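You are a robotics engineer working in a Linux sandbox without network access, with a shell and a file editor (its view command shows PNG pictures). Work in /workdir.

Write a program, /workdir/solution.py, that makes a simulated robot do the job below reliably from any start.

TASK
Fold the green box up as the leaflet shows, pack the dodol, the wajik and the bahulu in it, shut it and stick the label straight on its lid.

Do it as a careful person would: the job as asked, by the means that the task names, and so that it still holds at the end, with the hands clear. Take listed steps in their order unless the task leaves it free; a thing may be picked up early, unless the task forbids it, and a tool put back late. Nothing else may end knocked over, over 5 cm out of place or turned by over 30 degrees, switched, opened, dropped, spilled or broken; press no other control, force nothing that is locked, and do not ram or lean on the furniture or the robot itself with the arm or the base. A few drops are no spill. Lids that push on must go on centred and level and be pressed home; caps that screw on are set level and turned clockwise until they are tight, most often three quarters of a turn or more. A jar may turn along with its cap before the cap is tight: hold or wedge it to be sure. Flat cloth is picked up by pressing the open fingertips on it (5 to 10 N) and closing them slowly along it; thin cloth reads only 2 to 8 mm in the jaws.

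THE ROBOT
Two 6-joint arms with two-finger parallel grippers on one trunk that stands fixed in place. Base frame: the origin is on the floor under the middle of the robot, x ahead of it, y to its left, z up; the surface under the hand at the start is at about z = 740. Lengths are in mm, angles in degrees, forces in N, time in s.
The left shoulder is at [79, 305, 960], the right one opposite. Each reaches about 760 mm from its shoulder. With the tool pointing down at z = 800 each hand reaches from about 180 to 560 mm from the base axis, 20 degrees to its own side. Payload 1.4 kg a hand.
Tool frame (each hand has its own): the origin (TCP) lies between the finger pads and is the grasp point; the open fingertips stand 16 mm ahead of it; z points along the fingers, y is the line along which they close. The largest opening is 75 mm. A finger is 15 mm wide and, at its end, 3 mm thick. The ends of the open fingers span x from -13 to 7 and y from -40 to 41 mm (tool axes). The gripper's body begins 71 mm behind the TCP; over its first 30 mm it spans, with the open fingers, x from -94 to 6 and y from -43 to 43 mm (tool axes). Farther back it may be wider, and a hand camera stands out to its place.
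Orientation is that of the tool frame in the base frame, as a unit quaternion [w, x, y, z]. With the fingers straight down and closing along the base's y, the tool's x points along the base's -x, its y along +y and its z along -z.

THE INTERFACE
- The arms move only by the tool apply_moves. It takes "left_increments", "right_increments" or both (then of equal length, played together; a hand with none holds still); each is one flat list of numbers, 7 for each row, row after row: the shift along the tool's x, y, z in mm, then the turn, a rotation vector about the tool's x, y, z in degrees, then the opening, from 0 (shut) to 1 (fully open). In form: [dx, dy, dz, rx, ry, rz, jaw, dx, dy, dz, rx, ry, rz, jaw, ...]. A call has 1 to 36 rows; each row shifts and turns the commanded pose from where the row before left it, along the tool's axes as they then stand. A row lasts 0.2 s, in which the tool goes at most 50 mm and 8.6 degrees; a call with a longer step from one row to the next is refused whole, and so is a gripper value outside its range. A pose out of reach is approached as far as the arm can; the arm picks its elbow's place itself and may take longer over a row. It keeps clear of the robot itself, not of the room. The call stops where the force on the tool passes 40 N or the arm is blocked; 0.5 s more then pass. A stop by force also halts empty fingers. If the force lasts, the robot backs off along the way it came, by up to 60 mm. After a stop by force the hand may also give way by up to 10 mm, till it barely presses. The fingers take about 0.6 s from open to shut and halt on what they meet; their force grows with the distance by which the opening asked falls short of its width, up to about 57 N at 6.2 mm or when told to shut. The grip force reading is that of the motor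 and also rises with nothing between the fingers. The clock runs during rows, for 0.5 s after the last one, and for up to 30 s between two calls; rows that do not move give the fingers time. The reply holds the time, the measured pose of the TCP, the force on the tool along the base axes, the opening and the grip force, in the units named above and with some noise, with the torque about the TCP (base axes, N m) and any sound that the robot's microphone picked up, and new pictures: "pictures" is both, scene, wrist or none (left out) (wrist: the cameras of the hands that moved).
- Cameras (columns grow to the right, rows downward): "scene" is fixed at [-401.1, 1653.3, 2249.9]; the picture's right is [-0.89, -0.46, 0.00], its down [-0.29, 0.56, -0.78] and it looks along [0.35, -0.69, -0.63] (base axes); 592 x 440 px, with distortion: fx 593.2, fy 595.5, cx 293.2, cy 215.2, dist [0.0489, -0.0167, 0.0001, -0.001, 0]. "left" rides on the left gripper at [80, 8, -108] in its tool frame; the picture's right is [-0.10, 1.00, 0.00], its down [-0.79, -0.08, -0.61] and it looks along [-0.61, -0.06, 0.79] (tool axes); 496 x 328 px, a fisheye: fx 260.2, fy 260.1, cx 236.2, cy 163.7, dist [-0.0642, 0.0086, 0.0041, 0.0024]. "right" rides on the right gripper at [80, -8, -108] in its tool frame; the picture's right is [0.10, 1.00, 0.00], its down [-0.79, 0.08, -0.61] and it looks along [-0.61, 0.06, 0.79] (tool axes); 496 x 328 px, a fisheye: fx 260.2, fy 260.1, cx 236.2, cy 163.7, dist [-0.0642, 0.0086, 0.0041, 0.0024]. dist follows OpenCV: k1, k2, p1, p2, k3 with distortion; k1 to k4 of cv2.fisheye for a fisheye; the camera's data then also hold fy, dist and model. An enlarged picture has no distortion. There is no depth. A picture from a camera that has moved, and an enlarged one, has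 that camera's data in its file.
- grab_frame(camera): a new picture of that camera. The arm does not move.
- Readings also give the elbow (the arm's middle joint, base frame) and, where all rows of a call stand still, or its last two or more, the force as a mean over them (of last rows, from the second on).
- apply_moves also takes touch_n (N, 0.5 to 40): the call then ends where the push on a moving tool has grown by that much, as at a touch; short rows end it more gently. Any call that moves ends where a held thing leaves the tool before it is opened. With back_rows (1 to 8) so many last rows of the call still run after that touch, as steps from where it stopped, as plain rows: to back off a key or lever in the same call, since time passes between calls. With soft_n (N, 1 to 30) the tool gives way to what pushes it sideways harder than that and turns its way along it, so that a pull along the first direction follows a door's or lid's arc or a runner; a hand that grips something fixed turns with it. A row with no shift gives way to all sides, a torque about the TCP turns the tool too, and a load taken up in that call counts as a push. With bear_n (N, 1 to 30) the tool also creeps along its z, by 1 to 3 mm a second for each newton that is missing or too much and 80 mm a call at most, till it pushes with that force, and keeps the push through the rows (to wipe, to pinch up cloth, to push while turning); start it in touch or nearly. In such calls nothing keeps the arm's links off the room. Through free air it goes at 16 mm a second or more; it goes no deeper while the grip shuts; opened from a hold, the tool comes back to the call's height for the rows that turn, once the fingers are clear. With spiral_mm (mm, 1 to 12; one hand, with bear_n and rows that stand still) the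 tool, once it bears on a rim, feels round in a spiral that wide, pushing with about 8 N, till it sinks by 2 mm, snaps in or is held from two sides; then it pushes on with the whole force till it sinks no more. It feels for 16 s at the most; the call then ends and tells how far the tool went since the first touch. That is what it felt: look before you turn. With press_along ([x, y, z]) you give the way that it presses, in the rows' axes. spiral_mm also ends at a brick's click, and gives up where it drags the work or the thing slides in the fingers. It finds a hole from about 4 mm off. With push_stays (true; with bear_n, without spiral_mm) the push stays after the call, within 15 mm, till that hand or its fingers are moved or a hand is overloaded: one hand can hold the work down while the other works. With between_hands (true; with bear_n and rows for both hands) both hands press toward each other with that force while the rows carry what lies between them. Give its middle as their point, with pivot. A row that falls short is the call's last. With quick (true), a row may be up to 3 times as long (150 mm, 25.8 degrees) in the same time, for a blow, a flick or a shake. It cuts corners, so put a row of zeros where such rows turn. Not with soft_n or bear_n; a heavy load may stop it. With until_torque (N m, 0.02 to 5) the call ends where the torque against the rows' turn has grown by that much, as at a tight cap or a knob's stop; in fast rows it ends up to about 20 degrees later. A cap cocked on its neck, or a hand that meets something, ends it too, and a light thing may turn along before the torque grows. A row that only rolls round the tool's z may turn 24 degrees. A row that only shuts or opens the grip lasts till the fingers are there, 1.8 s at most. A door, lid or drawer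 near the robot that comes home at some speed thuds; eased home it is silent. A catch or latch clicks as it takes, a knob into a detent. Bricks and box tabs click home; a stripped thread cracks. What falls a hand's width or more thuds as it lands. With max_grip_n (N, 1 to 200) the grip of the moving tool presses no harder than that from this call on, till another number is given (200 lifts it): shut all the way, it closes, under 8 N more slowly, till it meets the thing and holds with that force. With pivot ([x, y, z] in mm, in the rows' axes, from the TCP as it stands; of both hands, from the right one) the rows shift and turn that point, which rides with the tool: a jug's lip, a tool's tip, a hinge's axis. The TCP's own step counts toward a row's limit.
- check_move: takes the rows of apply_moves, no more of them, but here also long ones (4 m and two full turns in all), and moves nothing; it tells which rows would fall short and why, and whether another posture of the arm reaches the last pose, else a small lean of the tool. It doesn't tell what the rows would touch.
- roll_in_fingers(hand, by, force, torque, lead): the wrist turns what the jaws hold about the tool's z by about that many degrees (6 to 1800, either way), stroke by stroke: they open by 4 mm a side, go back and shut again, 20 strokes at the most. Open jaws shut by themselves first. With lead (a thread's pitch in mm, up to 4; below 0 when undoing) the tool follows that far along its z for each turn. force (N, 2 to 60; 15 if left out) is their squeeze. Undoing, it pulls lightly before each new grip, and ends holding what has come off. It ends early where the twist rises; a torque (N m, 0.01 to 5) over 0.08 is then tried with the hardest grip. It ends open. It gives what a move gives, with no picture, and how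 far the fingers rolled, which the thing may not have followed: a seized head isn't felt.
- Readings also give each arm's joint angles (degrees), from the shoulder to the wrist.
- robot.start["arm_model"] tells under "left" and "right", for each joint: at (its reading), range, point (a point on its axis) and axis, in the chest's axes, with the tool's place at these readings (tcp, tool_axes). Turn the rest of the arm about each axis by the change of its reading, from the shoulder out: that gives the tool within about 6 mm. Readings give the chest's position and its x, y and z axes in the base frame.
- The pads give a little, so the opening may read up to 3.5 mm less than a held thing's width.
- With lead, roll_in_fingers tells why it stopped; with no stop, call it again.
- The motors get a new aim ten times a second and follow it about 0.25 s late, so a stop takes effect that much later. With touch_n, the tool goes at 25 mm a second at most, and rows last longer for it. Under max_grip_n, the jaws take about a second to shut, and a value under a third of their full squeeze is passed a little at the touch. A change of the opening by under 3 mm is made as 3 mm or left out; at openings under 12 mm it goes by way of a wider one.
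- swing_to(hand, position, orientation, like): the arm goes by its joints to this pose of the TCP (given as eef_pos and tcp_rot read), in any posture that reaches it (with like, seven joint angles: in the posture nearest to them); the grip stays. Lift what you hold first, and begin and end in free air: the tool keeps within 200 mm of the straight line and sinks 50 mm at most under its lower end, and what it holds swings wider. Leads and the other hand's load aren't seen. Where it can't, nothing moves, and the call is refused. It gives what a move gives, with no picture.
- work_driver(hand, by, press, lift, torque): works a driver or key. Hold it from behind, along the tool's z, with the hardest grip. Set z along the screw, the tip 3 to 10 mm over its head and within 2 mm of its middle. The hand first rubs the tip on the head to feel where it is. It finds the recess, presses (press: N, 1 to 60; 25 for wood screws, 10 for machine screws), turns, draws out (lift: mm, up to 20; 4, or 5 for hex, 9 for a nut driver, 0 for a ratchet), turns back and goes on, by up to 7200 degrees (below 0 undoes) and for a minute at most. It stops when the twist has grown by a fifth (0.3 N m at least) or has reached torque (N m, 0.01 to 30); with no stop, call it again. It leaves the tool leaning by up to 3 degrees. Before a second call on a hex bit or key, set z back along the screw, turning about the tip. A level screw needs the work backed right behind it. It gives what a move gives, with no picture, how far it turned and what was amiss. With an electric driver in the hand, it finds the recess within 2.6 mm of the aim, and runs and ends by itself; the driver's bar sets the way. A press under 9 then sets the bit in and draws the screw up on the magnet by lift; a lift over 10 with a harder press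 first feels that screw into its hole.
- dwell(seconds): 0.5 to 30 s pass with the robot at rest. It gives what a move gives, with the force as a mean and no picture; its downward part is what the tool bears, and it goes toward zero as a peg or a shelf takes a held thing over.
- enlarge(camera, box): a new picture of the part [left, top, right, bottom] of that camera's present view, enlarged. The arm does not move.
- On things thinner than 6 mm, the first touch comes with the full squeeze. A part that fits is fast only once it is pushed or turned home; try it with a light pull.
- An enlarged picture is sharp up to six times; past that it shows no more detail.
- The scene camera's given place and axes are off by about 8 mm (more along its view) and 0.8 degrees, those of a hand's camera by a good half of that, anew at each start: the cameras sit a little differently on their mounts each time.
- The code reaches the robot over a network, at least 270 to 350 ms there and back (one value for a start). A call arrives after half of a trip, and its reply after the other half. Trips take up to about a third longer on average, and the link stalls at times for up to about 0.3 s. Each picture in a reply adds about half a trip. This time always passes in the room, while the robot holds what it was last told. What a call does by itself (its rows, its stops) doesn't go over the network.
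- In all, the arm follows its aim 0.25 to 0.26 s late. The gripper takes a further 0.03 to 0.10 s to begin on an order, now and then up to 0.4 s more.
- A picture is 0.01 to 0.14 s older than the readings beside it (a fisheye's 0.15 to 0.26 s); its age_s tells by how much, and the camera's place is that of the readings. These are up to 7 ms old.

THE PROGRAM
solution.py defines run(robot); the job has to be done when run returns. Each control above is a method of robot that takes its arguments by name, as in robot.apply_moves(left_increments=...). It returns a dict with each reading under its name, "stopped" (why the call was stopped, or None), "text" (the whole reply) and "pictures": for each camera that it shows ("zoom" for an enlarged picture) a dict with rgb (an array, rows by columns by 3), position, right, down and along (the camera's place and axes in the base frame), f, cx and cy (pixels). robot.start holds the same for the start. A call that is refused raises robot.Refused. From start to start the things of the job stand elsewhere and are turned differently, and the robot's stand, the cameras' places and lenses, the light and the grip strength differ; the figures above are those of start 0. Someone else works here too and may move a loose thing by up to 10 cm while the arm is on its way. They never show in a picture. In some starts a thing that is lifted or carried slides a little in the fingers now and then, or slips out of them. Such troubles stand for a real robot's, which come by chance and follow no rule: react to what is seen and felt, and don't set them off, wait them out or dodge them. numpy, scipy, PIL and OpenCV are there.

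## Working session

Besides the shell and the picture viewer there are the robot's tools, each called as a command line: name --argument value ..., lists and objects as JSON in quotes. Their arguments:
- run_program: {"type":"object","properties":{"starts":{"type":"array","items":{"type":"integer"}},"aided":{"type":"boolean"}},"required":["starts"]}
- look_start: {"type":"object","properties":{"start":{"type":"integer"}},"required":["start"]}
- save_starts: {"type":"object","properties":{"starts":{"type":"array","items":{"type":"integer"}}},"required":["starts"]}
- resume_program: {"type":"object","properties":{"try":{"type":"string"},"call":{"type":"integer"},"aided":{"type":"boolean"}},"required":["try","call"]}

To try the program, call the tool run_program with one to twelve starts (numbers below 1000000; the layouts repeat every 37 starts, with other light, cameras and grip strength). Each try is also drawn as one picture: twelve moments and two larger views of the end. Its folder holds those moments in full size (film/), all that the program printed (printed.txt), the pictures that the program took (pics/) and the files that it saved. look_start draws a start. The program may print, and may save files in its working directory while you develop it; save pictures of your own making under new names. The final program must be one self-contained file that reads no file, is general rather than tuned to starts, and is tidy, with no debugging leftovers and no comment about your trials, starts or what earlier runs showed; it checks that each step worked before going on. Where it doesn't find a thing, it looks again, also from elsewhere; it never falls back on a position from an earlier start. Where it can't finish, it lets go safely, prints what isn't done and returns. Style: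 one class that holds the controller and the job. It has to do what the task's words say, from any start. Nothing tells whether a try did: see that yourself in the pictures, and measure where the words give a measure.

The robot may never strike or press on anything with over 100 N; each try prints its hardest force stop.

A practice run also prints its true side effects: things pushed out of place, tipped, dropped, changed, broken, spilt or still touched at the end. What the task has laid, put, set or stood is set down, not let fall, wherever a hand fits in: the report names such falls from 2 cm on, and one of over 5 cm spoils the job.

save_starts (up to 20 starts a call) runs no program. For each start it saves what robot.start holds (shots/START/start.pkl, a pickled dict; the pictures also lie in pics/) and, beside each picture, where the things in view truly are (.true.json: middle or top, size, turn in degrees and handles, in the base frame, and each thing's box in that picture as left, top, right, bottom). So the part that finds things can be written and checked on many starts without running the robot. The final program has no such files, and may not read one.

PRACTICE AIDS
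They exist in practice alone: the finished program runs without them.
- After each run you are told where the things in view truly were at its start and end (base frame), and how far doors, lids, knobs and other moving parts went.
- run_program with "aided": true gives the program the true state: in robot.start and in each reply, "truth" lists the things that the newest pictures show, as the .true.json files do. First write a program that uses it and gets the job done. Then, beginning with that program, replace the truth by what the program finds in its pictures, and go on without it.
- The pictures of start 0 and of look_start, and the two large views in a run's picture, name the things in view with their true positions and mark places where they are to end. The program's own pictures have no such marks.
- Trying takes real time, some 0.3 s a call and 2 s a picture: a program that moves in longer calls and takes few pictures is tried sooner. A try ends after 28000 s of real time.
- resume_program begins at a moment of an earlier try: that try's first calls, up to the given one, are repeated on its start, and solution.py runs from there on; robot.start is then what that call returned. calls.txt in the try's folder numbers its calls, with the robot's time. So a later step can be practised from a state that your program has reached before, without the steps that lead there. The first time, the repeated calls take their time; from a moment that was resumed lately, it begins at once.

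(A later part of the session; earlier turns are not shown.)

View /tmp/a.png

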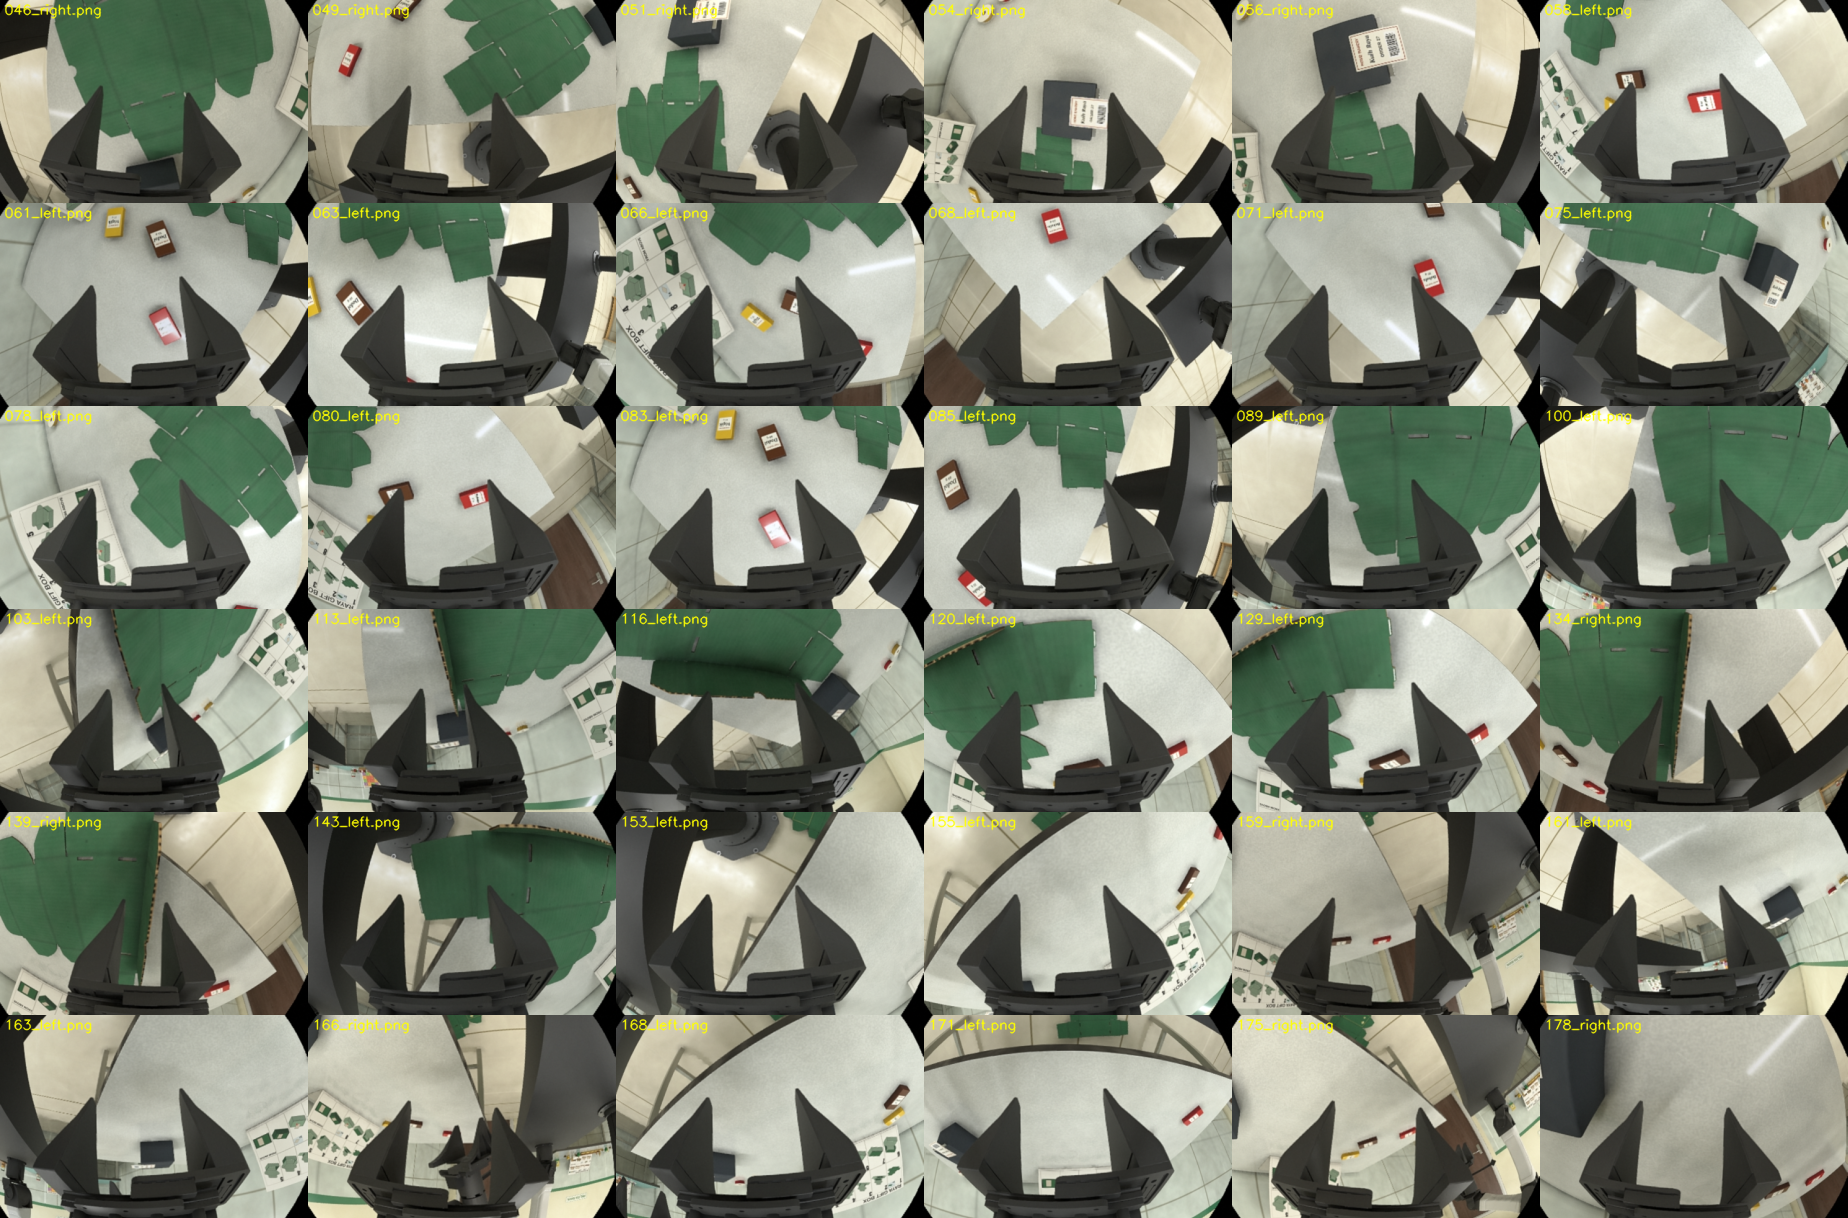

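View /tmp/b.png

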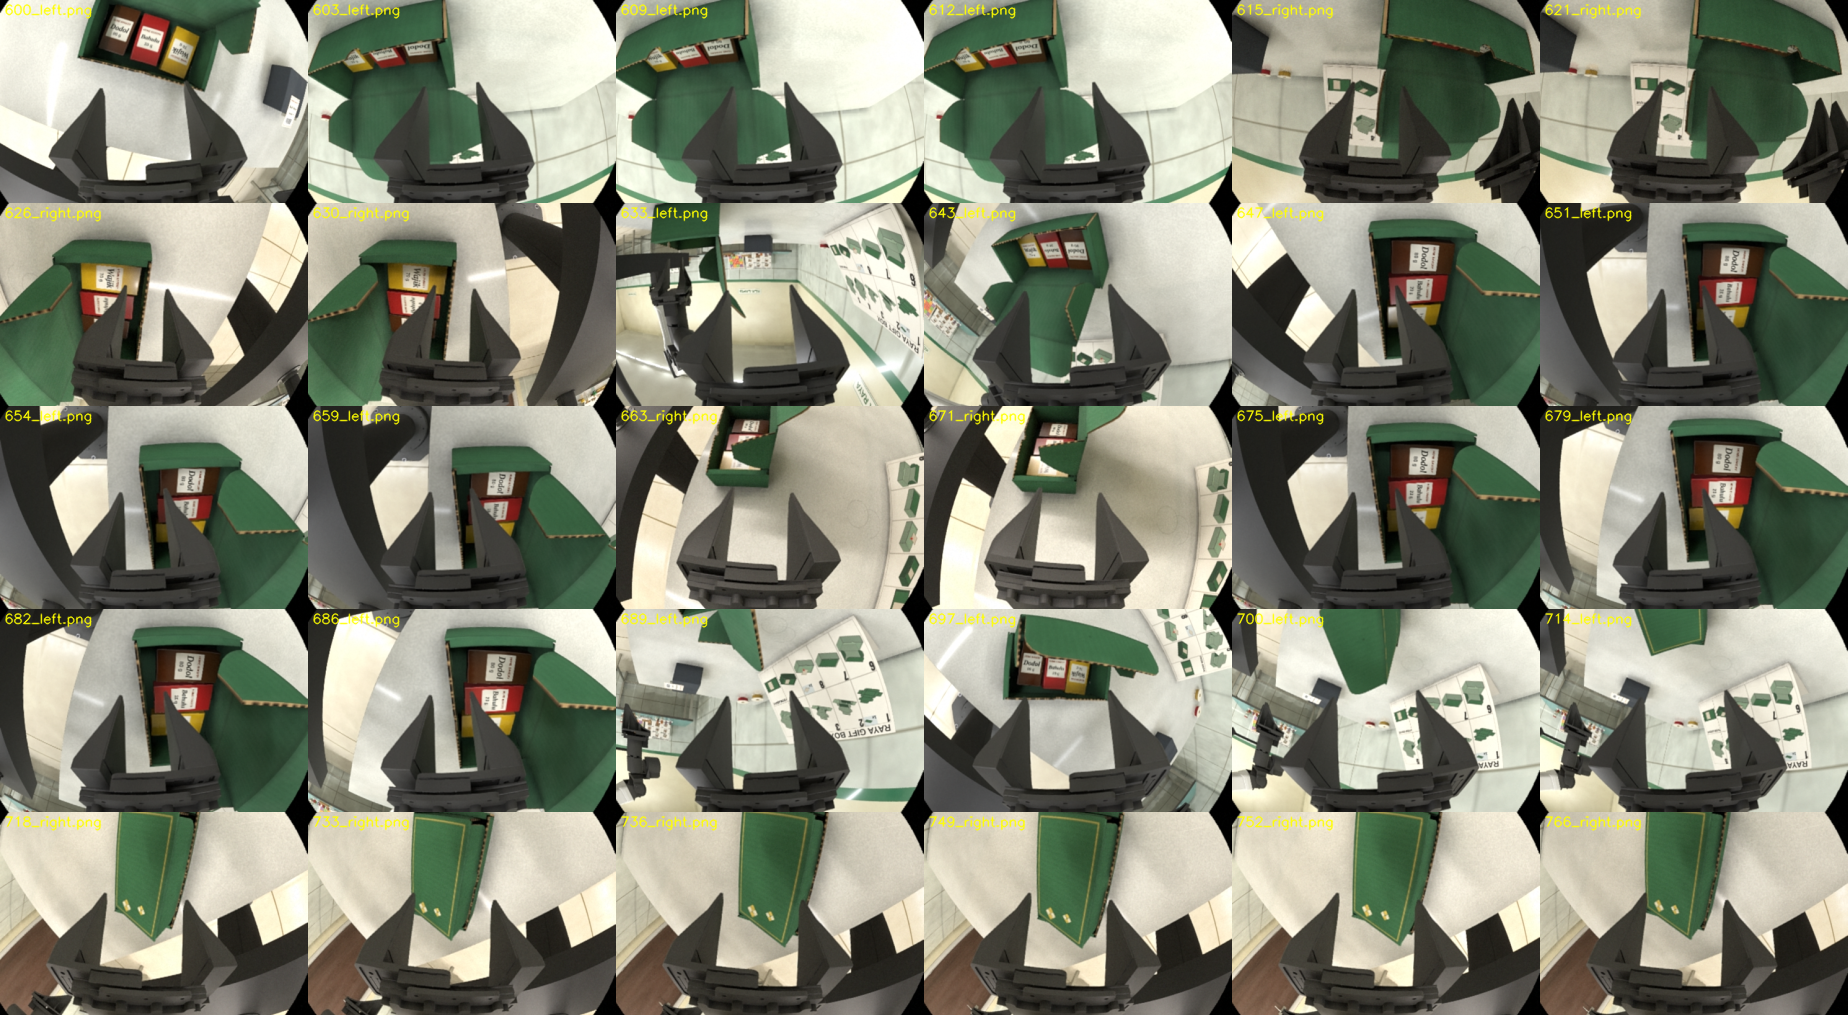

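```bash
cd /workdir && sed -n 1,215p src/40_fold.py
```

```text
    # ---------------------------------------------------------------- folding

    @staticmethod
    def set_by(rest, angle, seconds=0):
        """Where a crease rests after it has been held at an angle."""
        slack = YIELD * np.exp(-seconds / CREEP)
        return min(rest, SET_SHARE * (angle + slack)) if angle < -slack else max(rest, SET_SHARE * (angle - slack))

    def moment(self, name, angle, rest=None):
        """The moment (N mm) that holds a crease at an angle."""
        return (LID_CREASE if name == "lid" else CREASE) * self.panels[name].length * (angle - self.set_by(self.angles[name] if rest is None else rest, angle))

    def flap_angle(self, name):
        return self.angles[name] + (self.angles[name.replace("inner", "top")] if "inner" in name else 0)

    @staticmethod
    def flap_at(name, angle):
        """The crease angles that turn a flap. An inner wall turns about two creases."""
        top = angle ** 3 / 180 ** 2 / 2
        return {name: angle - top, name.replace("inner", "top"): top} if "inner" in name else {name: angle}

    def ears(self, name):
        return [child for child, panel in self.panels.items() if panel.parent == name and "ear" in child]

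    def kin(self, name):
        """The panels that fingers may touch when they take a flap."""
        return [name, self.panels[name].parent, *(ear for ear in self.ears(name) if self.angles[ear] < 20)]

    def lever_step(self, name, top):
        """One finger presses on a flat flap's crease, the other takes its edge, and the hand tips it up."""
        panel, (length, spots) = self.panels[name], FLAPS[name]
        spot, flip, lean = choices(spots, (1, -1), (0, 8, -8))
        crease, x = panel.hinge + panel.axis * spot[:, None] + Z * HALF_CARD, panel.axis * flip[:, None]
        turns = aimed(-Z * cos(lean[:, None]) + x * sin(lean[:, None]), x)
        outward = np.sign(turns[:, :, 1] @ panel.way)
        rest = max(self.flap_angle(name), 0)
        depth = length * sin(rest)

        def on(angle, along, up=0, jaw=None, share=1.0, **more):
            heel = along * (np.exp(1j * np.radians(angle)) if along > 0 else 1)
            span = length * np.exp(1j * np.radians(angle)) - heel
            jaw = jaw or np.sqrt(abs(span) ** 2 - depth ** 2)
            tilt = np.degrees(np.angle(span) - np.arcsin(depth / abs(span))) - 3
            at = np.c_[-6.3 * np.sign(lean), -outward * jaw / 2, 0 * lean]
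            goal = placed(spin(panel.axis, tilt) @ turns, crease + panel.way * heel.real + Z * (heel.imag + up), at)
            return to(goal, jaw=jaw, at=at * (1, share, 1), angles={name: angle}, **more)

        start, share = length * cos(rest) + 6.5 - OPEN, self.random.uniform(0.5, 0.75)
        lift = [on(rest + top * t, min(start + 2.5, -3) * (1 - t)) for t in np.linspace(0, 1, 7)[1:]]
        step = self.step(
            "lever " + name, self.lever, abs(lean) / 1.5, self.kin(name),
            above=[on(rest, start, 50, OPEN)], near=[on(rest, start, 9, OPEN)],
            press=[on(rest, start, 0, OPEN, 0.2, force=-3 * Z, rows=2), to(rows=2),
                   on(rest, start, 0, OPEN, share, force=-LEVER_PRESS * Z, rows=2), on(rest, start + 2.5, share=share, rows=4)],
            lift=lift, leave=[on(rest + top, -6, 0, OPEN, force=0 * Z, rows=2), on(rest + top / 2, -8, 8, OPEN), on(rest + 8, start, 60, OPEN)])
        step.phases["lift"] = [dict(way, jaw=0) for way in [dict(step.phases["press"][-1], rows=2), *lift]]
        step.seconds = 8
        step.after, step.disturbs = {name: self.set_by(rest, rest + top, step.seconds)}, self.ears(name)
        return step

    def lever(self, job):
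        self.begin(job)
        self.play(job, "near")
        self.settle(job.hand)
        self.play(job, "press", max_grip_n=200)
        self.play(job, "lift", max_grip_n=self.random.uniform(9, 12.5))
        self.wait(job.step.seconds)
        self.play(job, "leave", max_grip_n=200)

    def pinch_ways(self, name, spots, leans, angle=90.0, depth=30.0, held=False):
        """Waypoints that close a hand on a raised flap and stand it at an angle; the grip on it; the costs."""
        panel, rest = self.panels[name], self.flap_angle(name)
        length = FLAPS[name][0]
        spot, flip, lean = choices(spots, (1, -1), leans)
        x = panel.axis * flip[:, None]
        turns = aimed(-panel.way * cos(lean[:, None]) + x * sin(lean[:, None]), x)
        outward = -np.sign(turns[:, 2, 1])
        frame = self.folded(self.flap_at(name, angle))[name]

        def at_edge(a, deep, jaw, clear=0, **more):
            edge = carry(self.folded(self.flap_at(name, a))[name], panel.hinge + panel.way * length + panel.axis * spot[:, None])
            at = np.c_[-6.3 * np.sign(lean), outward * (jaw / 2 - clear), 0 * lean]
            goal = placed(frame[:3, :3] @ turns, edge - frame[:3, :3] @ panel.way * deep, at)
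            low = 2 - goal[:, 2, 3] + abs(goal[:, 2, 1]) * jaw / 2 + abs(goal[:, 2, 0]) * 6.3
            return to(goal @ shift(np.outer(np.maximum(low, 0) / goal[:, 2, 2].clip(max=-0.3), Z)), jaw=jaw,
                      angles=self.flap_at(name, a), **more)

        if 0 < rest < angle - 22:
            depth = min(depth, length * sin(rest))
            stages = np.linspace(rest, angle, 2 + int((angle - rest) / 11))
            spans = depth / np.tan(np.radians(stages + 90 - angle))
            wide = min(spans[0] + 28, OPEN)
            ways = [at_edge(rest, deep, wide, 12) for deep in (-22, depth)]
            ways += [at_edge(a, depth, np.clip(span + 4, 14, wide - 8), -1.5, force=-PINCH_PRESS * Z, rows=2) for a, span in zip(stages, spans)]
        else:
            slant = depth * np.tan(np.radians(np.clip(rest - angle, -45, 55)))
            ways = [at_edge(rest, deep, 36 + abs(slant), 18 + max(slant, 0)) for deep in (-22, depth)]
        ways += [to(rows=2), at_edge(angle, depth, 0, rows=3), to(force=-PINCH_PRESS * Z * (not held), rows=2)]
        return ways, inv(frame) @ ways[-2]["goal"], abs(lean) / 5 + abs(angle - 90) / 8

    def pinch(self, job):
        h, thick = job.hand, 5 + 8 * ("outer" in job.step.title)
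        self.play(job, "pinch", max_grip_n=200)
        for _ in range(2):
            if self.width(h) > thick:
                self.await_jaws(h)
            if self.width(h) > thick:
                self.move({h: to(jaw=self.width(h) + 8, rows=3)})
                self.settle(h, times=1)
                self.move({h: to(jaw=0, rows=5)})
        if not 0.8 < self.width(h) < thick + 3:
            raise Snag("the flap is not in the fingers")
        planned = self.arms[job.hand].goal
        off = self.where(job.hand)[:3, 3] - planned[:3, 3]
        job.place, job.slip = shift(off * (1, 1, 0)) @ job.place, shift(planned[2, :3] * off[2])

    def letting_go(self, name, grip, angles):
        frame = self.folded(angles)[name]
        along = frame[:3, :3] @ self.panels[name].way
        return [to(frame @ grip, jaw=0, angles=angles, force=0 * Z), to(jaw=34, rows=2), to(shift(along * 55) @ frame @ grip)]

    def fold_step(self, name, peak, seconds, angle):
        """A hand pinches a raised flap and bends it over, against the table."""
        ways, grip, costs = self.pinch_ways(name, FLAPS[name][1], (0, 15, -15, 30, -30, 42, -42), angle)
        rest = self.set_by(self.flap_angle(name), peak - 15 * ("inner" in name), seconds)

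        def at(a):
            angles = self.flap_at(name, a)
            frame = self.folded(angles)[name]
            moment = self.moment(name, angles[name]) * (a > rest)
            hinge = carry(inv(grip), self.panels[name].hinge + self.panels[name].axis * (grip[:, :3, 3] @ self.panels[name].axis)[:, None, None])
            lever = (inv(frame @ grip)[:, :3, :3] @ self.panels[name].way) * -moment / PINCH_PRESS
            return to(frame @ grip, jaw=0, angles=angles, force=-PINCH_PRESS * Z, at=hinge[:, 0] + lever)

        loose = max(min(angle, rest + 35), rest)
        step = self.step(
            f"fold {name} from {angle} to {peak}", self.fold, costs, self.kin(name), above=ways[:1], pinch=ways[1:],
            over=[at(a) for a in np.linspace(angle, peak, 2 + int((peak - angle) / 14))[1:]],
            back=[at(a) for a in np.linspace(peak, loose, 2 + int((peak - loose) / 20))[1:]],
            leave=self.letting_go(name, grip, self.flap_at(name, loose)))
        step.seconds, step.after = seconds, self.flap_at(name, rest)
        step.disturbs = self.ears(name)
        return step

    def fold(self, job):
        self.begin(job)
        self.pinch(job)
        self.play(job, "over")
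        if job.step.seconds:
            self.settle(job.hand, times=1, within=4)
            self.wait(job.step.seconds)
        self.play(job, "back")
        self.play(job, "leave")

    def handles(self):
        """Grips on the standing flaps, by which the box can be slid. Raising a low one pushes the box, best not toward the table's edge."""
        steps, flat, at_brink = [], self.angles["back"] < 70, self.box_room(self.box[None])[0, -1] < 10
        for name, cost in (("front", 0), *((h + " inner", 12 * flat) for h in HANDS), ("tuck", 24)):
            rest = self.flap_angle(name)
            if rest < 13 or (name != "front" and 20 < self.angles["back"] < 66 and self.slack < 16):
                continue
            if self.folded()[self.panels[name].line[-2 - ("inner" in name)]][2, 2] < cos(12):
                continue
            extras = {56: 0, 64: 0, 76: 20, 88: 30} if rest < 30 or cost else {90: 0, 70: 0} if rest < 70 else {90: 0}
            cost += 60 * max(self.box[0, :3] @ self.panels[name].way, 0) * (rest < 38 and at_brink)
            for angle, extra in extras.items():
                ways, grip, costs = self.pinch_ways(name, FLAPS[name][1], (0, 17, -17, 32, -32), angle)
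                steps.append(self.step("slide by " + name, self.slide, costs + cost + extra + 14 * (rest < 30), self.kin(name),
                                       above=ways[:1], pinch=ways[1:], leave=self.letting_go(name, grip, self.flap_at(name, angle))))
                steps[-1].after = self.flap_at(name, self.set_by(rest, angle, 6))
                if 32 < self.angles["back"] < 66:
                    steps[-1].after["back"] = min(self.angles["back"], 45)
                steps[-1].disturbs = ["back"] if 32 < self.angles["back"] < 86 else []
        return steps + [self.wall_handle(side) for side in HANDS if self.flap_angle(side + " inner") > 170]

    def wall_handle(self, side, press=PINCH_PRESS):
        y, flip, lean = choices((0, -14, -28), (1, -1), (0, 17, -17, 32, -32))
        x = Y * flip[:, None]
        goals = pose(aimed(-Z * cos(lean[:, None]) + x * sin(lean[:, None]), x), np.c_[0 * y - 95 * SIDE[side], y, 0 * y + 42])
        return self.step(f"slide by {side} outer", self.slide, abs(lean) / 5 + abs(y) / 12, self.side_wall(side),
                         above=[to(shift(0, 0, 48) @ goals, jaw=36)],
                         pinch=[to(goals, force=-press * Z * (press > PINCH_PRESS)), to(rows=2), to(jaw=0, rows=3), to(force=-press * Z, rows=2)],
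                         leave=[to(force=0 * Z), to(jaw=34, rows=2), to(shift(0, 0, 55) @ goals)])

    def steadied(self, step, side):
        """Has the other hand hold the box by the far side wall during a step, if that wall stands."""
        if self.flap_angle(OTHER[side] + " inner") > 165:
            step.holders, step.hold = self.wall_handle(OTHER[side], PINCH_HOLD), PINCH_HOLD
        return step

    def doubt_wall(self, step, side):
        """Breaks a step off because a finished side wall no longer feels double, and has that wall looked at instead."""
        self.unsure.update(dict.fromkeys(self.side_wall(side), 7.0))
        step.after, *step.mishaps = ({side + " outer": a, side + " top": 40, side + " inner": 70} for a in (18, 50))
        raise Snag("a side wall has come open")

    def side_wall(self, side):
        return [name for name in self.panels if side in name and "wing" not in name]

    def against(self, name, angles, turns, points):
        """Poses in which shut fingers lie against the outer face of a panel, and how far they had to give way."""
        panel, frame = self.panels[name], self.folded(angles)[name]
        goals = pose(turns, carry(frame, points))
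        balls, radii = carry(inv(frame) @ goals, self.fingers[:, :3]), self.fingers[:, 3]
        inside = (balls[..., :2] @ panel.normals.T < panel.limits + radii[:, None]).all(-1)
        depth = np.where(inside, balls[..., 2] + radii, 0).max(-1)
        goals = shift(-frame[:3, 2] * depth[:, None]) @ goals
        goals[:, 2, 3] = np.maximum(goals[:, 2, 3], 8)
        return goals, depth

    def push_step(self, name, peak, seconds):
        """Shut fingers push a standing flap over, while the other hand holds the box."""
        panel, rest = self.panels[name], self.angles[name]
        if "ear" in name:
```

```bash
cd /workdir && cat > /tmp/edge.py <<'E'
import sys; sys.path[:0]=['/workdir','/tmp']
from meas import *
from mont import mont
def pics(s):
    num=lambda f:int(os.path.basename(f).split('_')[0])
    return sorted((f for f in glob.glob(f'/workdir/runs/048_start{s}/pics/*.png') if 'scene' not in f),key=lambda f:(num(f),f))
def setpose(p,h,tip):
    tcp=tip@shift(0,0,-TIP); x,y,z,w=Rotation.from_matrix(tcp[:3,:3]).as_quat(); p.reply={**p.reply,h+'_eef_pos':tcp[:3,3],h+'_tcp_rot':[w,x,y,z]}
def bearings(s,P=Packer):
    st=pickle.load(open('/workdir/shots/0/start.pkl','rb')); p=P(SimpleNamespace(start=st)); F=pics(s)
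    load(p,F[1]); views=[load(p,f) for f in F[:2]]
    for v in views: p.fit_mount(v); p.look(v.hand,v)
    for f in F[2:20]:
        h=f.split('_')[-1][:-4]; o=OTHER[h]; setpose(p,o,pose(aimed(-Z,(-1,-.3*SIDE[o],0)),PARK*(1,SIDE[o],1)))
        views.append(load(p,f)); p.look(h,views[-1])
    for h in HANDS:
        c=np.vstack([v.rgb[::6,::6].reshape(-1,3) for v in views if v.hand==h]); p.arms[h].white=np.median(c[c.min(1)>np.percentile(c.min(1),60)],0)
    p.table_edge=p.find_table_edge(views); return p,views,F
def draw(p,v,x,im=None,col=(0,0,255)):
    im=v.camera['rgb'][...,::-1].copy() if im is None else im; L=carry(inv(p.eye(v)),np.c_[np.full(200,x),np.linspace(-500,500,200),np.full(200,TABLE)])
    for u in project(v.camera,L[L[:,2]>20]): cv2.circle(im,tuple(u.astype(int)),1,col,-1)
    return im
if __name__=='__main__':
    p,views,F=bearings(166); print('edge',p.table_edge,p.box_places[-1]); pickle.dump((p.__dict__|dict(robot=None),views),open('/tmp/b166.pkl','wb'))
    more=[load(p,f) for f in F if int(os.path.basename(f)[:3]) in (134,139,143,153)]
    mont([draw(p,v,p.table_edge) for v in views+more],'/tmp/a.png',6,.62)
E
time python3 /tmp/edge.py
```

```text
edge 284 [443.27063115 -25.49031957 -63.216406  ]
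real	0m3.493s
user	0m3.205s
sys	0m0.261s
```

View /tmp/a.png

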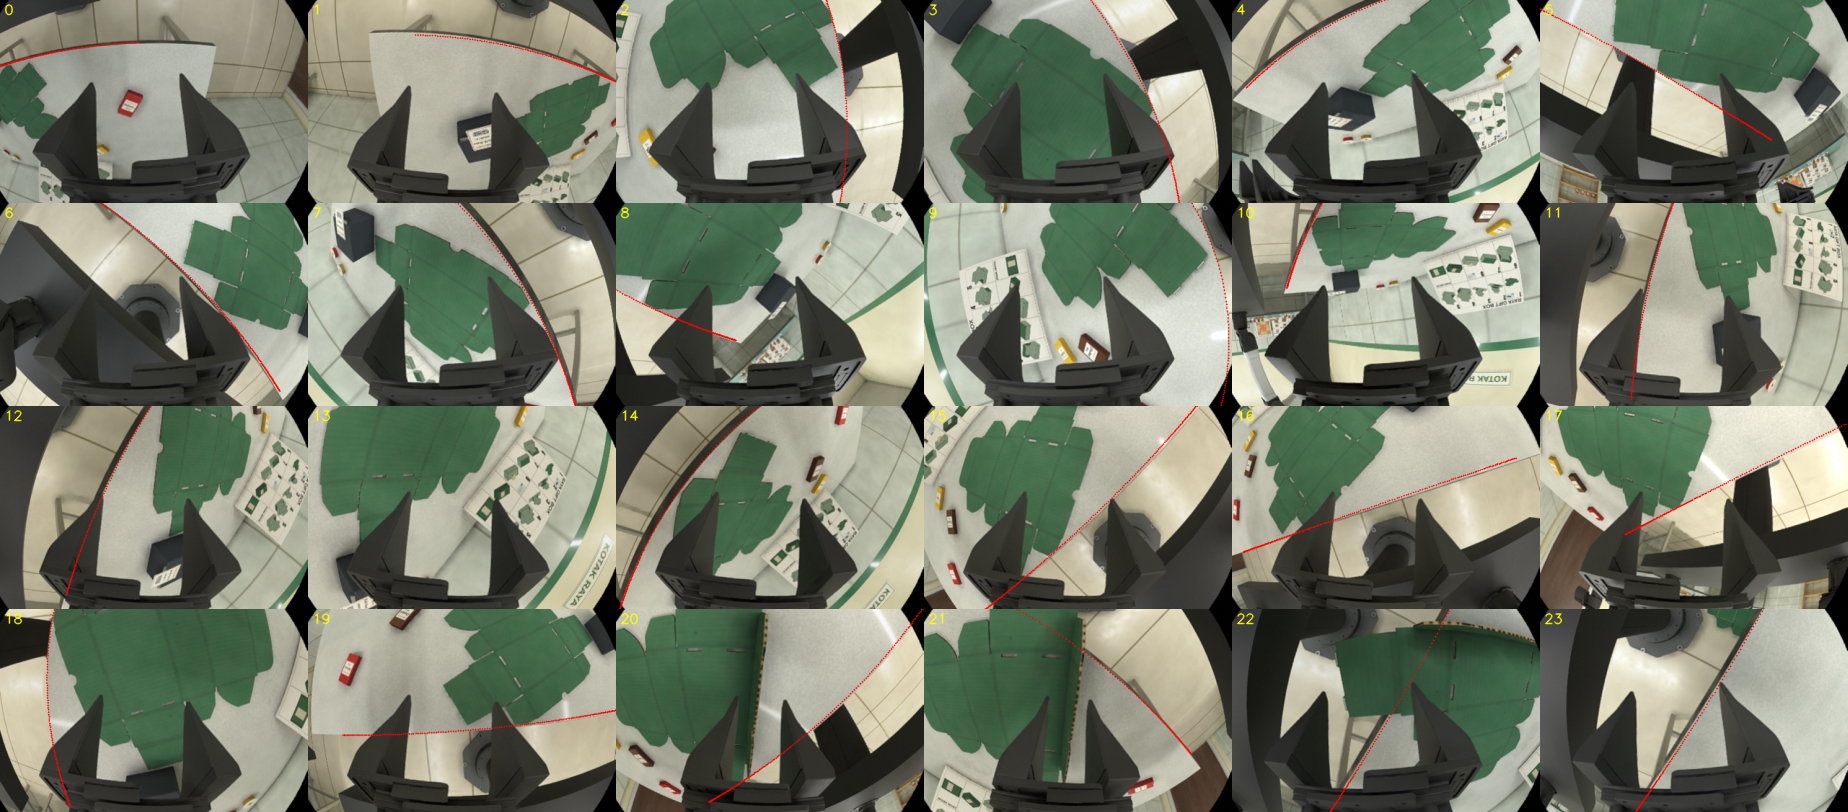

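```bash
cd /workdir && cat > /tmp/over.py <<'E'
import sys,re; sys.path[:0]=['/workdir','/tmp']
from meas import *
from edge import setpose
n=0; rows=[]
for f in sorted(glob.glob('/workdir/runs/04[4-7]_start*/out.txt')):
    T=open(f).read().splitlines(); e=[float(l.split()[1]) for l in T if l.startswith('edge')]
    if not e: continue
    for l in T:
        m=re.match(r'=== (lever|fold) (left inner|right inner|front|tuck|lid).* box \[([^\]]*)\]',l)
        if m:
            x,y,yaw=map(float,m[3].split()); pt={'left inner':(-168,0,0),'right inner':(168,0,0),'front':(0,-54,0),'tuck':(0,222,0),'lid':(0,117,0)}[m[2]]
            d=carry(planar(x,y,yaw),pt)[0]-e[0]; n+=1
            if d<25: rows.append((f.split('/')[-2],m[1],m[2],round(d)))
print(n,rows)
p=packer()
for s in (163,164,165,167,168,169,170,171,172,173):
    F,ks=puts(s)
    for k in ks[-3:]:
        c=json.load(open(F[k][:-3]+'json')); h=F[k].split('_')[-1][:-4]; tip=camera_pose(c)@inv(p.arms[h].mount)
        bx=unit(tip[:3,1]*(1,1,0)); by=np.cross(Z,bx); by=by*np.sign(by[0])
        print(s,F[k][-13:],'lean %.0f'%np.degrees(np.arcsin(tip[:3,2]@by)),'spare',[round(float(p.solve(p.arms[h],shift(by*(36+d)-92*Z)@tip)[1]),1) for d in (0,4,8,12)])
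E
python3 /tmp/over.py; sed -n '/def folding_steps/,/def advance/p' src/40_fold.py
```

```text
453 [('044_start40', 'lever', 'left inner', 25), ('044_start40', 'lever', 'tuck', -6), ('045_start55', 'lever', 'right inner', 10), ('046_start77', 'lever', 'left inner', 25), ('046_start77', 'lever', 'tuck', -22), ('047_start27', 'lever', 'right inner', 5), ('047_start27', 'fold', 'right inner', 22), ('047_start35', 'lever', 'right inner', -4), ('047_start35', 'lever', 'tuck', 10), ('047_start35', 'lever', 'right inner', 1), ('047_start36', 'lever', 'left inner', 24)]
163 /469_left.png lean 43 spare [34.7, 35.8, 36.8, 37.9]
163 /499_left.png lean 44 spare [33.5, 34.5, 35.6, 36.7]
163 /541_left.png lean 44 spare [33.9, 34.9, 36.0, 37.1]
164 /600_left.png lean 40 spare [62.5, 63.8, 65.1, 66.4]
164 /631_left.png lean 28 spare [61.3, 57.3, 53.2, 49.2]
164 /716_left.png lean 29 spare [56.8, 52.8, 48.7, 44.7]
165 /531_left.png lean 44 spare [24.5, 25.4, 26.3, 27.3]
165 /572_left.png lean -2 spare [32.1, 31.4, 30.7, 30.0]
165 /603_left.png lean 45 spare [25.3, 26.3, 27.2, 28.2]
167 /527_left.png lean 30 spare [31.6, 32.2, 32.8, 33.4]
167 /569_left.png lean 41 spare [39.7, 40.3, 40.9, 41.5]
167 /611_left.png lean 42 spare [40.9, 41.6, 42.2, 42.8]
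168 /740_left.png lean 33 spare [63.5, 63.7, 63.8, 64.0]
168 /770_left.png lean 34 spare [51.1, 49.0, 46.8, 44.6]
168 /814_left.png lean 34 spare [62.3, 62.4, 62.6, 62.7]
169 /575_left.png lean 29 spare [58.1, 57.9, 57.7, 57.5]
169 /617_left.png lean -0 spare [34.5, 34.2, 34.0, 33.7]
169 /648_left.png lean 29 spare [62.3, 62.2, 62.0, 61.8]
170 /546_left.png lean 31 spare [57.3, 57.1, 57.0, 56.8]
170 /626_left.png lean 41 spare [33.5, 32.1, 30.7, 29.3]
170 /669_left.png lean 31 spare [43.2, 41.4, 39.6, 37.8]
171 /559_left.png lean 45 spare [51.9, 53.1, 54.3, 55.5]
171 /590_left.png lean 45 spare [51.4, 52.6, 53.8, 55.0]
171 /630_left.png lean 45 spare [53.1, 54.3, 55.5, 56.8]
172 819_right.png lean 38 spare [54.7, 55.7, 56.7, 57.7]
172 /852_left.png lean 29 spare [52.2, 52.7, 53.2, 53.7]
172 /894_left.png lean 41 spare [52.1, 52.3, 52.5, 52.7]
173 /517_left.png lean 31 spare [52.5, 50.2, 47.9, 45.5]
173 /548_left.png lean 42 spare [25.0, 23.0, 21.0, 19.0]
173 /591_left.png lean 31 spare [22.8, 20.4, 17.9, 15.4]
    def folding_steps(self):
        """The steps that can come next, each with its rank. There are none once the tray stands."""
        a, steps = self.angles, []
        flat = [side for side in HANDS if a[side + " outer"] < 20]
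        if a["back"] < 13:
            steps = [step for name in ("left inner", "right inner", "tuck") for step in self.flap_steps(name, 13)]
            steps += self.flap_steps("front", 78, 142, WALL_TIME)
        if len(flat) == 2:
            if not steps and a["back"] < 32:
                steps = [(0, self.lift_step, 56, 120, 116), (1, self.lift_step, 56, 113, 104), (3, self.lift_step, 64, 113, 104)]
            if not steps and a["back"] < 74 and max(a[ear] for ear in self.ears("back")) < 25:
                steps = [(0, self.back_step, 104), (3, self.back_step, 117)]
            if not steps and max(a[ear] for ear in self.ears("front")) < 25:
                steps = self.flap_steps("front", 76, 142, WALL_TIME)
        begun = [side for side in HANDS if 35 < self.flap_angle(side + " inner") < 170 and side not in flat]
        ears = [[ear for ear in (side + " back ear", side + " front ear")
                 if a[ear] < (57 if begun or self.slack > 4 or self.history.count("push " + ear) > 1 else 62)] for side in flat]
        steps = steps or [(rank, self.push_step, names[0], peak, 10) for names in ears if names
                          for rank, peak in ((0, 126), (1, 112)) if a[names[0]] < SET_SHARE * peak - 10]
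        if not steps and begun and a["back"] < 72 and a["lid"] < 8 and self.failures.get("push lid", 0) < 2:
            steps = [(0, self.push_step, "lid", 30, 6)] + [(10, *step[1:]) for step in self.side_steps(begun[0])]
        steps = steps or [step for side in begun or HANDS for step in self.side_steps(side)]
        return [(rank, make(*args)) for rank, make, *args in steps]

    def advance(self, steps, move=False):
```

```bash
cd /workdir && python3 /tmp/seq2.py 162 80 420 60 /tmp/a.png; cut -c1-140 runs/048_start162/printed.txt | uniq -c
```

```text
58
     12 trying again: no step can be done with the box where it is
      1 trying again: the flap is not in the fingers
     13 trying again: no step can be done with the box where it is
      1 trying again: the flap is not in the fingers
      1 trying again: no step can be done with the box where it is
      1 trying again: the box is not as it was
      1 trying again: no step can be done with the box where it is
      1 not done: the box is not folded
```

View /tmp/a.png

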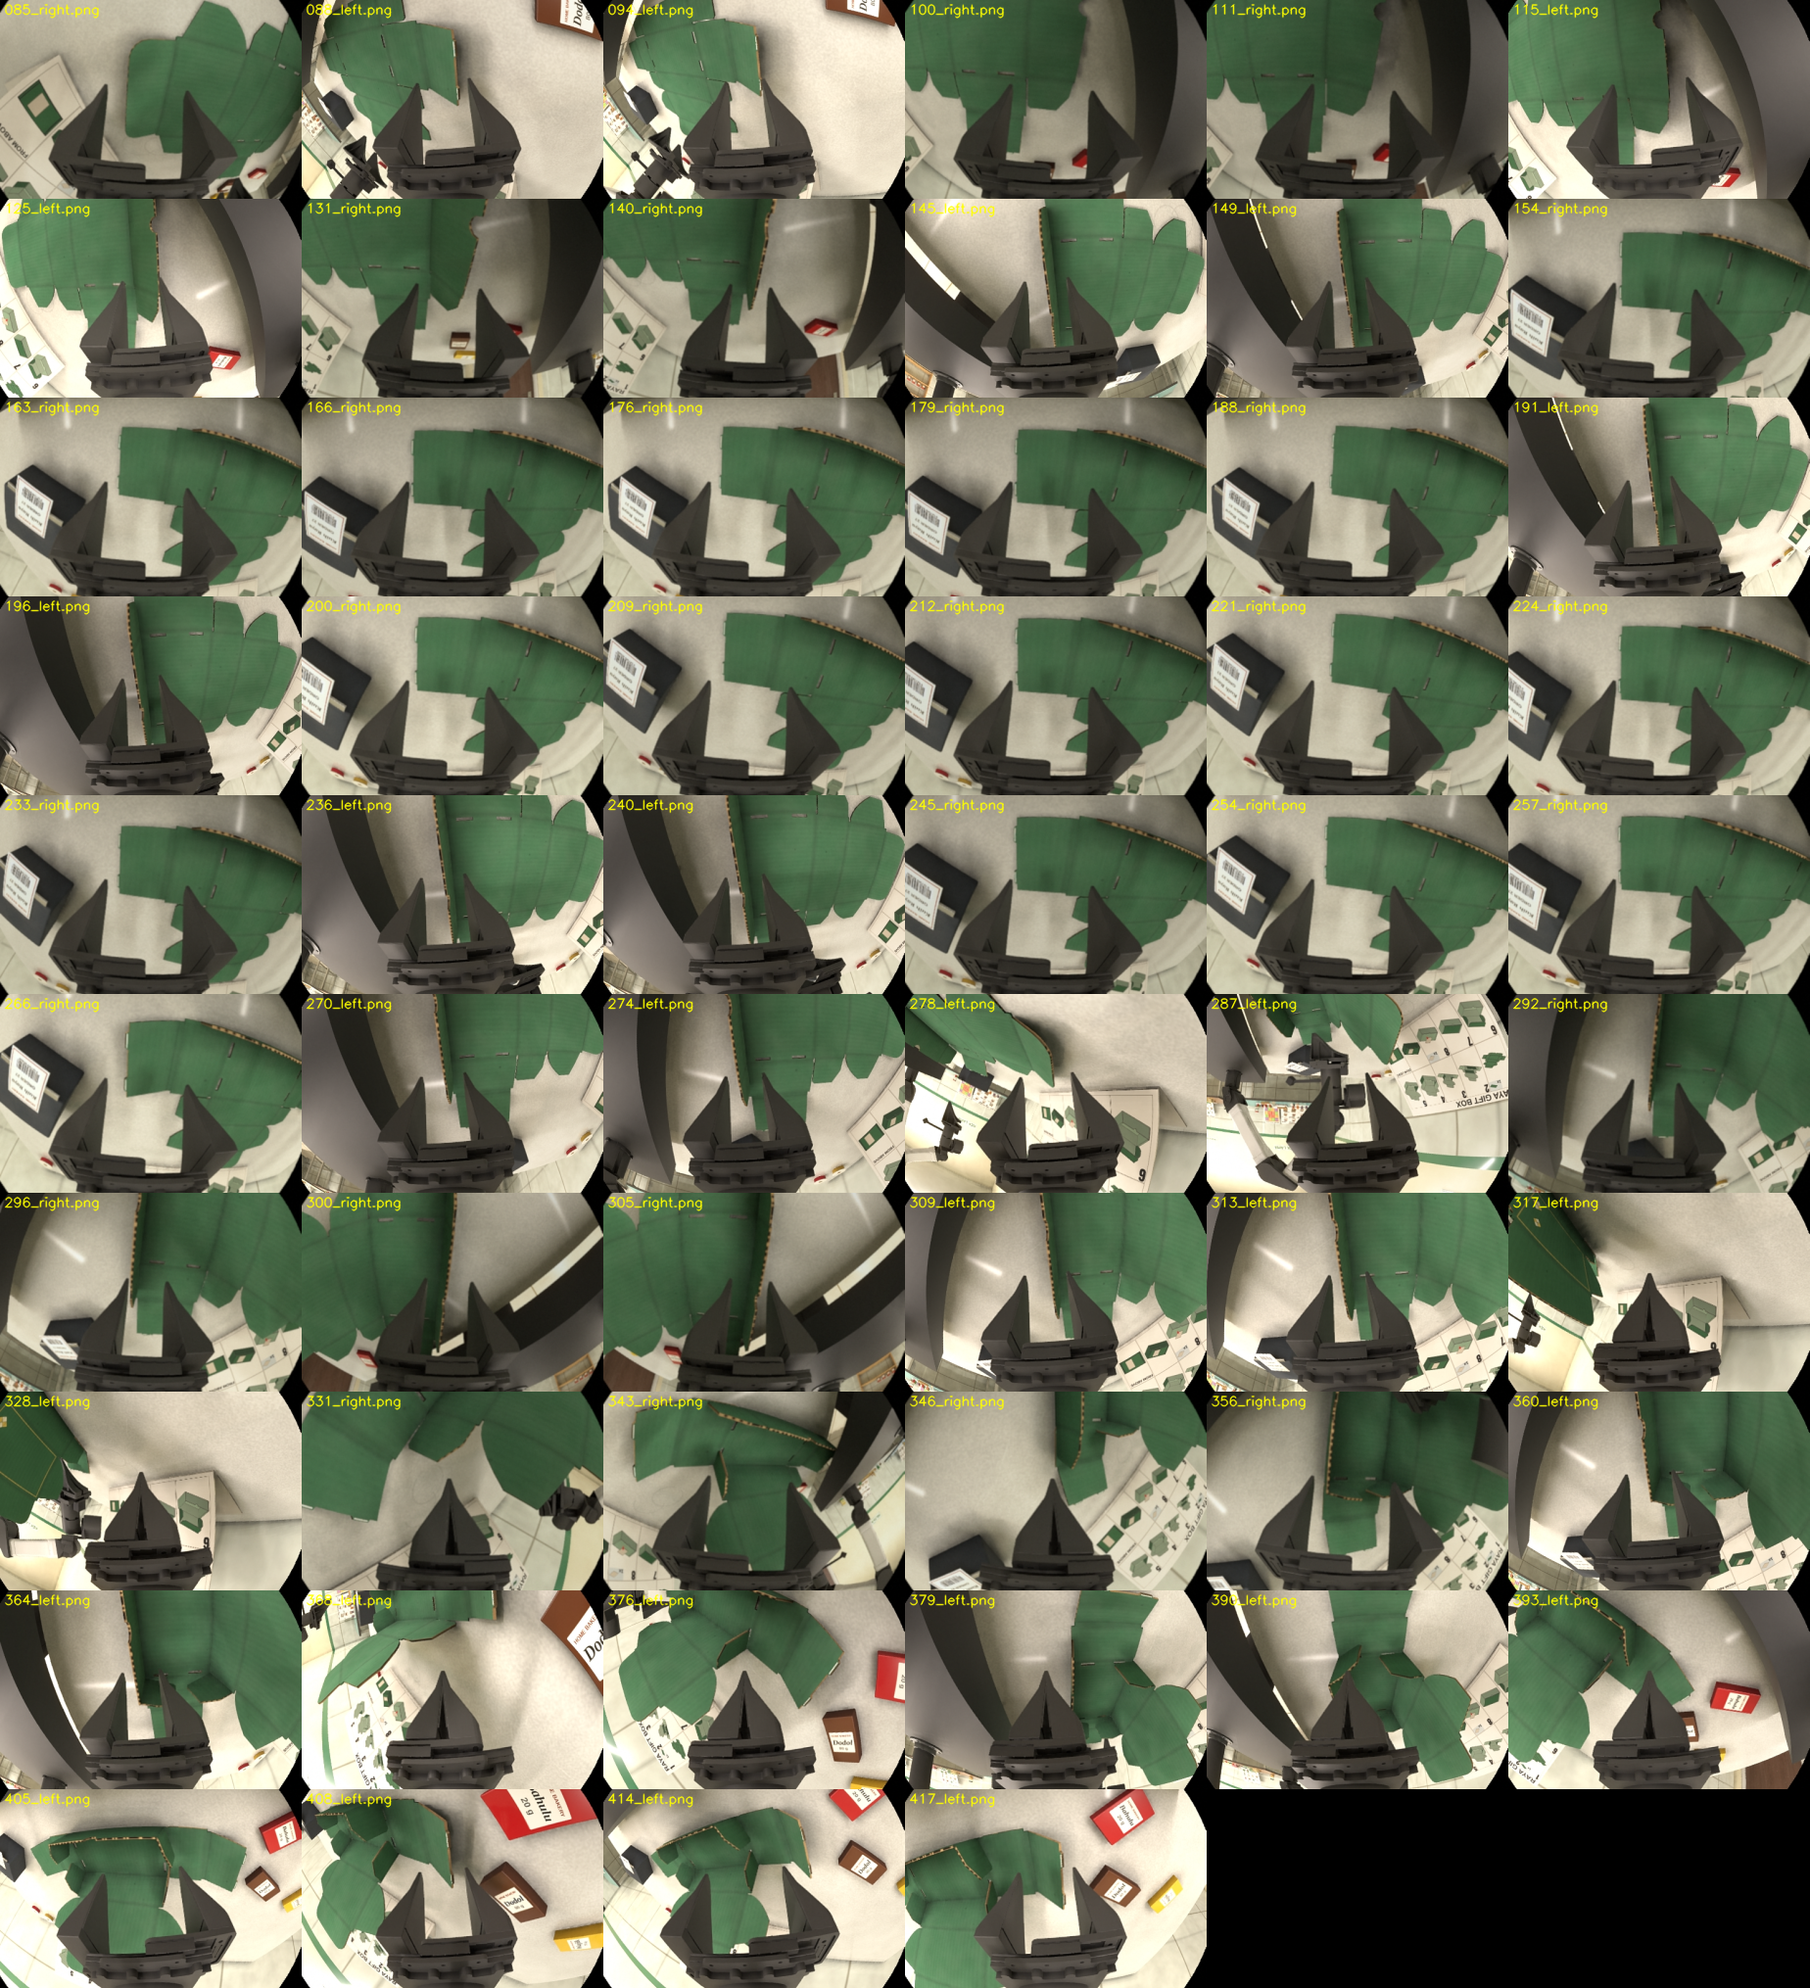

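```bash
cd /workdir && python3 /tmp/seq2.py 162 418 640 42 /tmp/a.png; sed -n '/def push_step/,/def folding_steps/p' src/40_fold.py | sed -n '/def side_steps/,$p'
```

```text
49
    def side_steps(self, side):
        """The steps, each with its rank, that bring a side wall on once its ears are in."""
        if self.angles[side + " outer"] > 40:
            return [(0, self.roll_step, side, LONGEST_LAG + 8), (10, self.roll_step, side)] * int(self.flap_angle(side + " inner") < 170)
        return self.flap_steps(side + " inner", 35, 112) or [(0, self.raise_step, side, slope) for slope in (120, 100)]

    def folding_steps(self):
```

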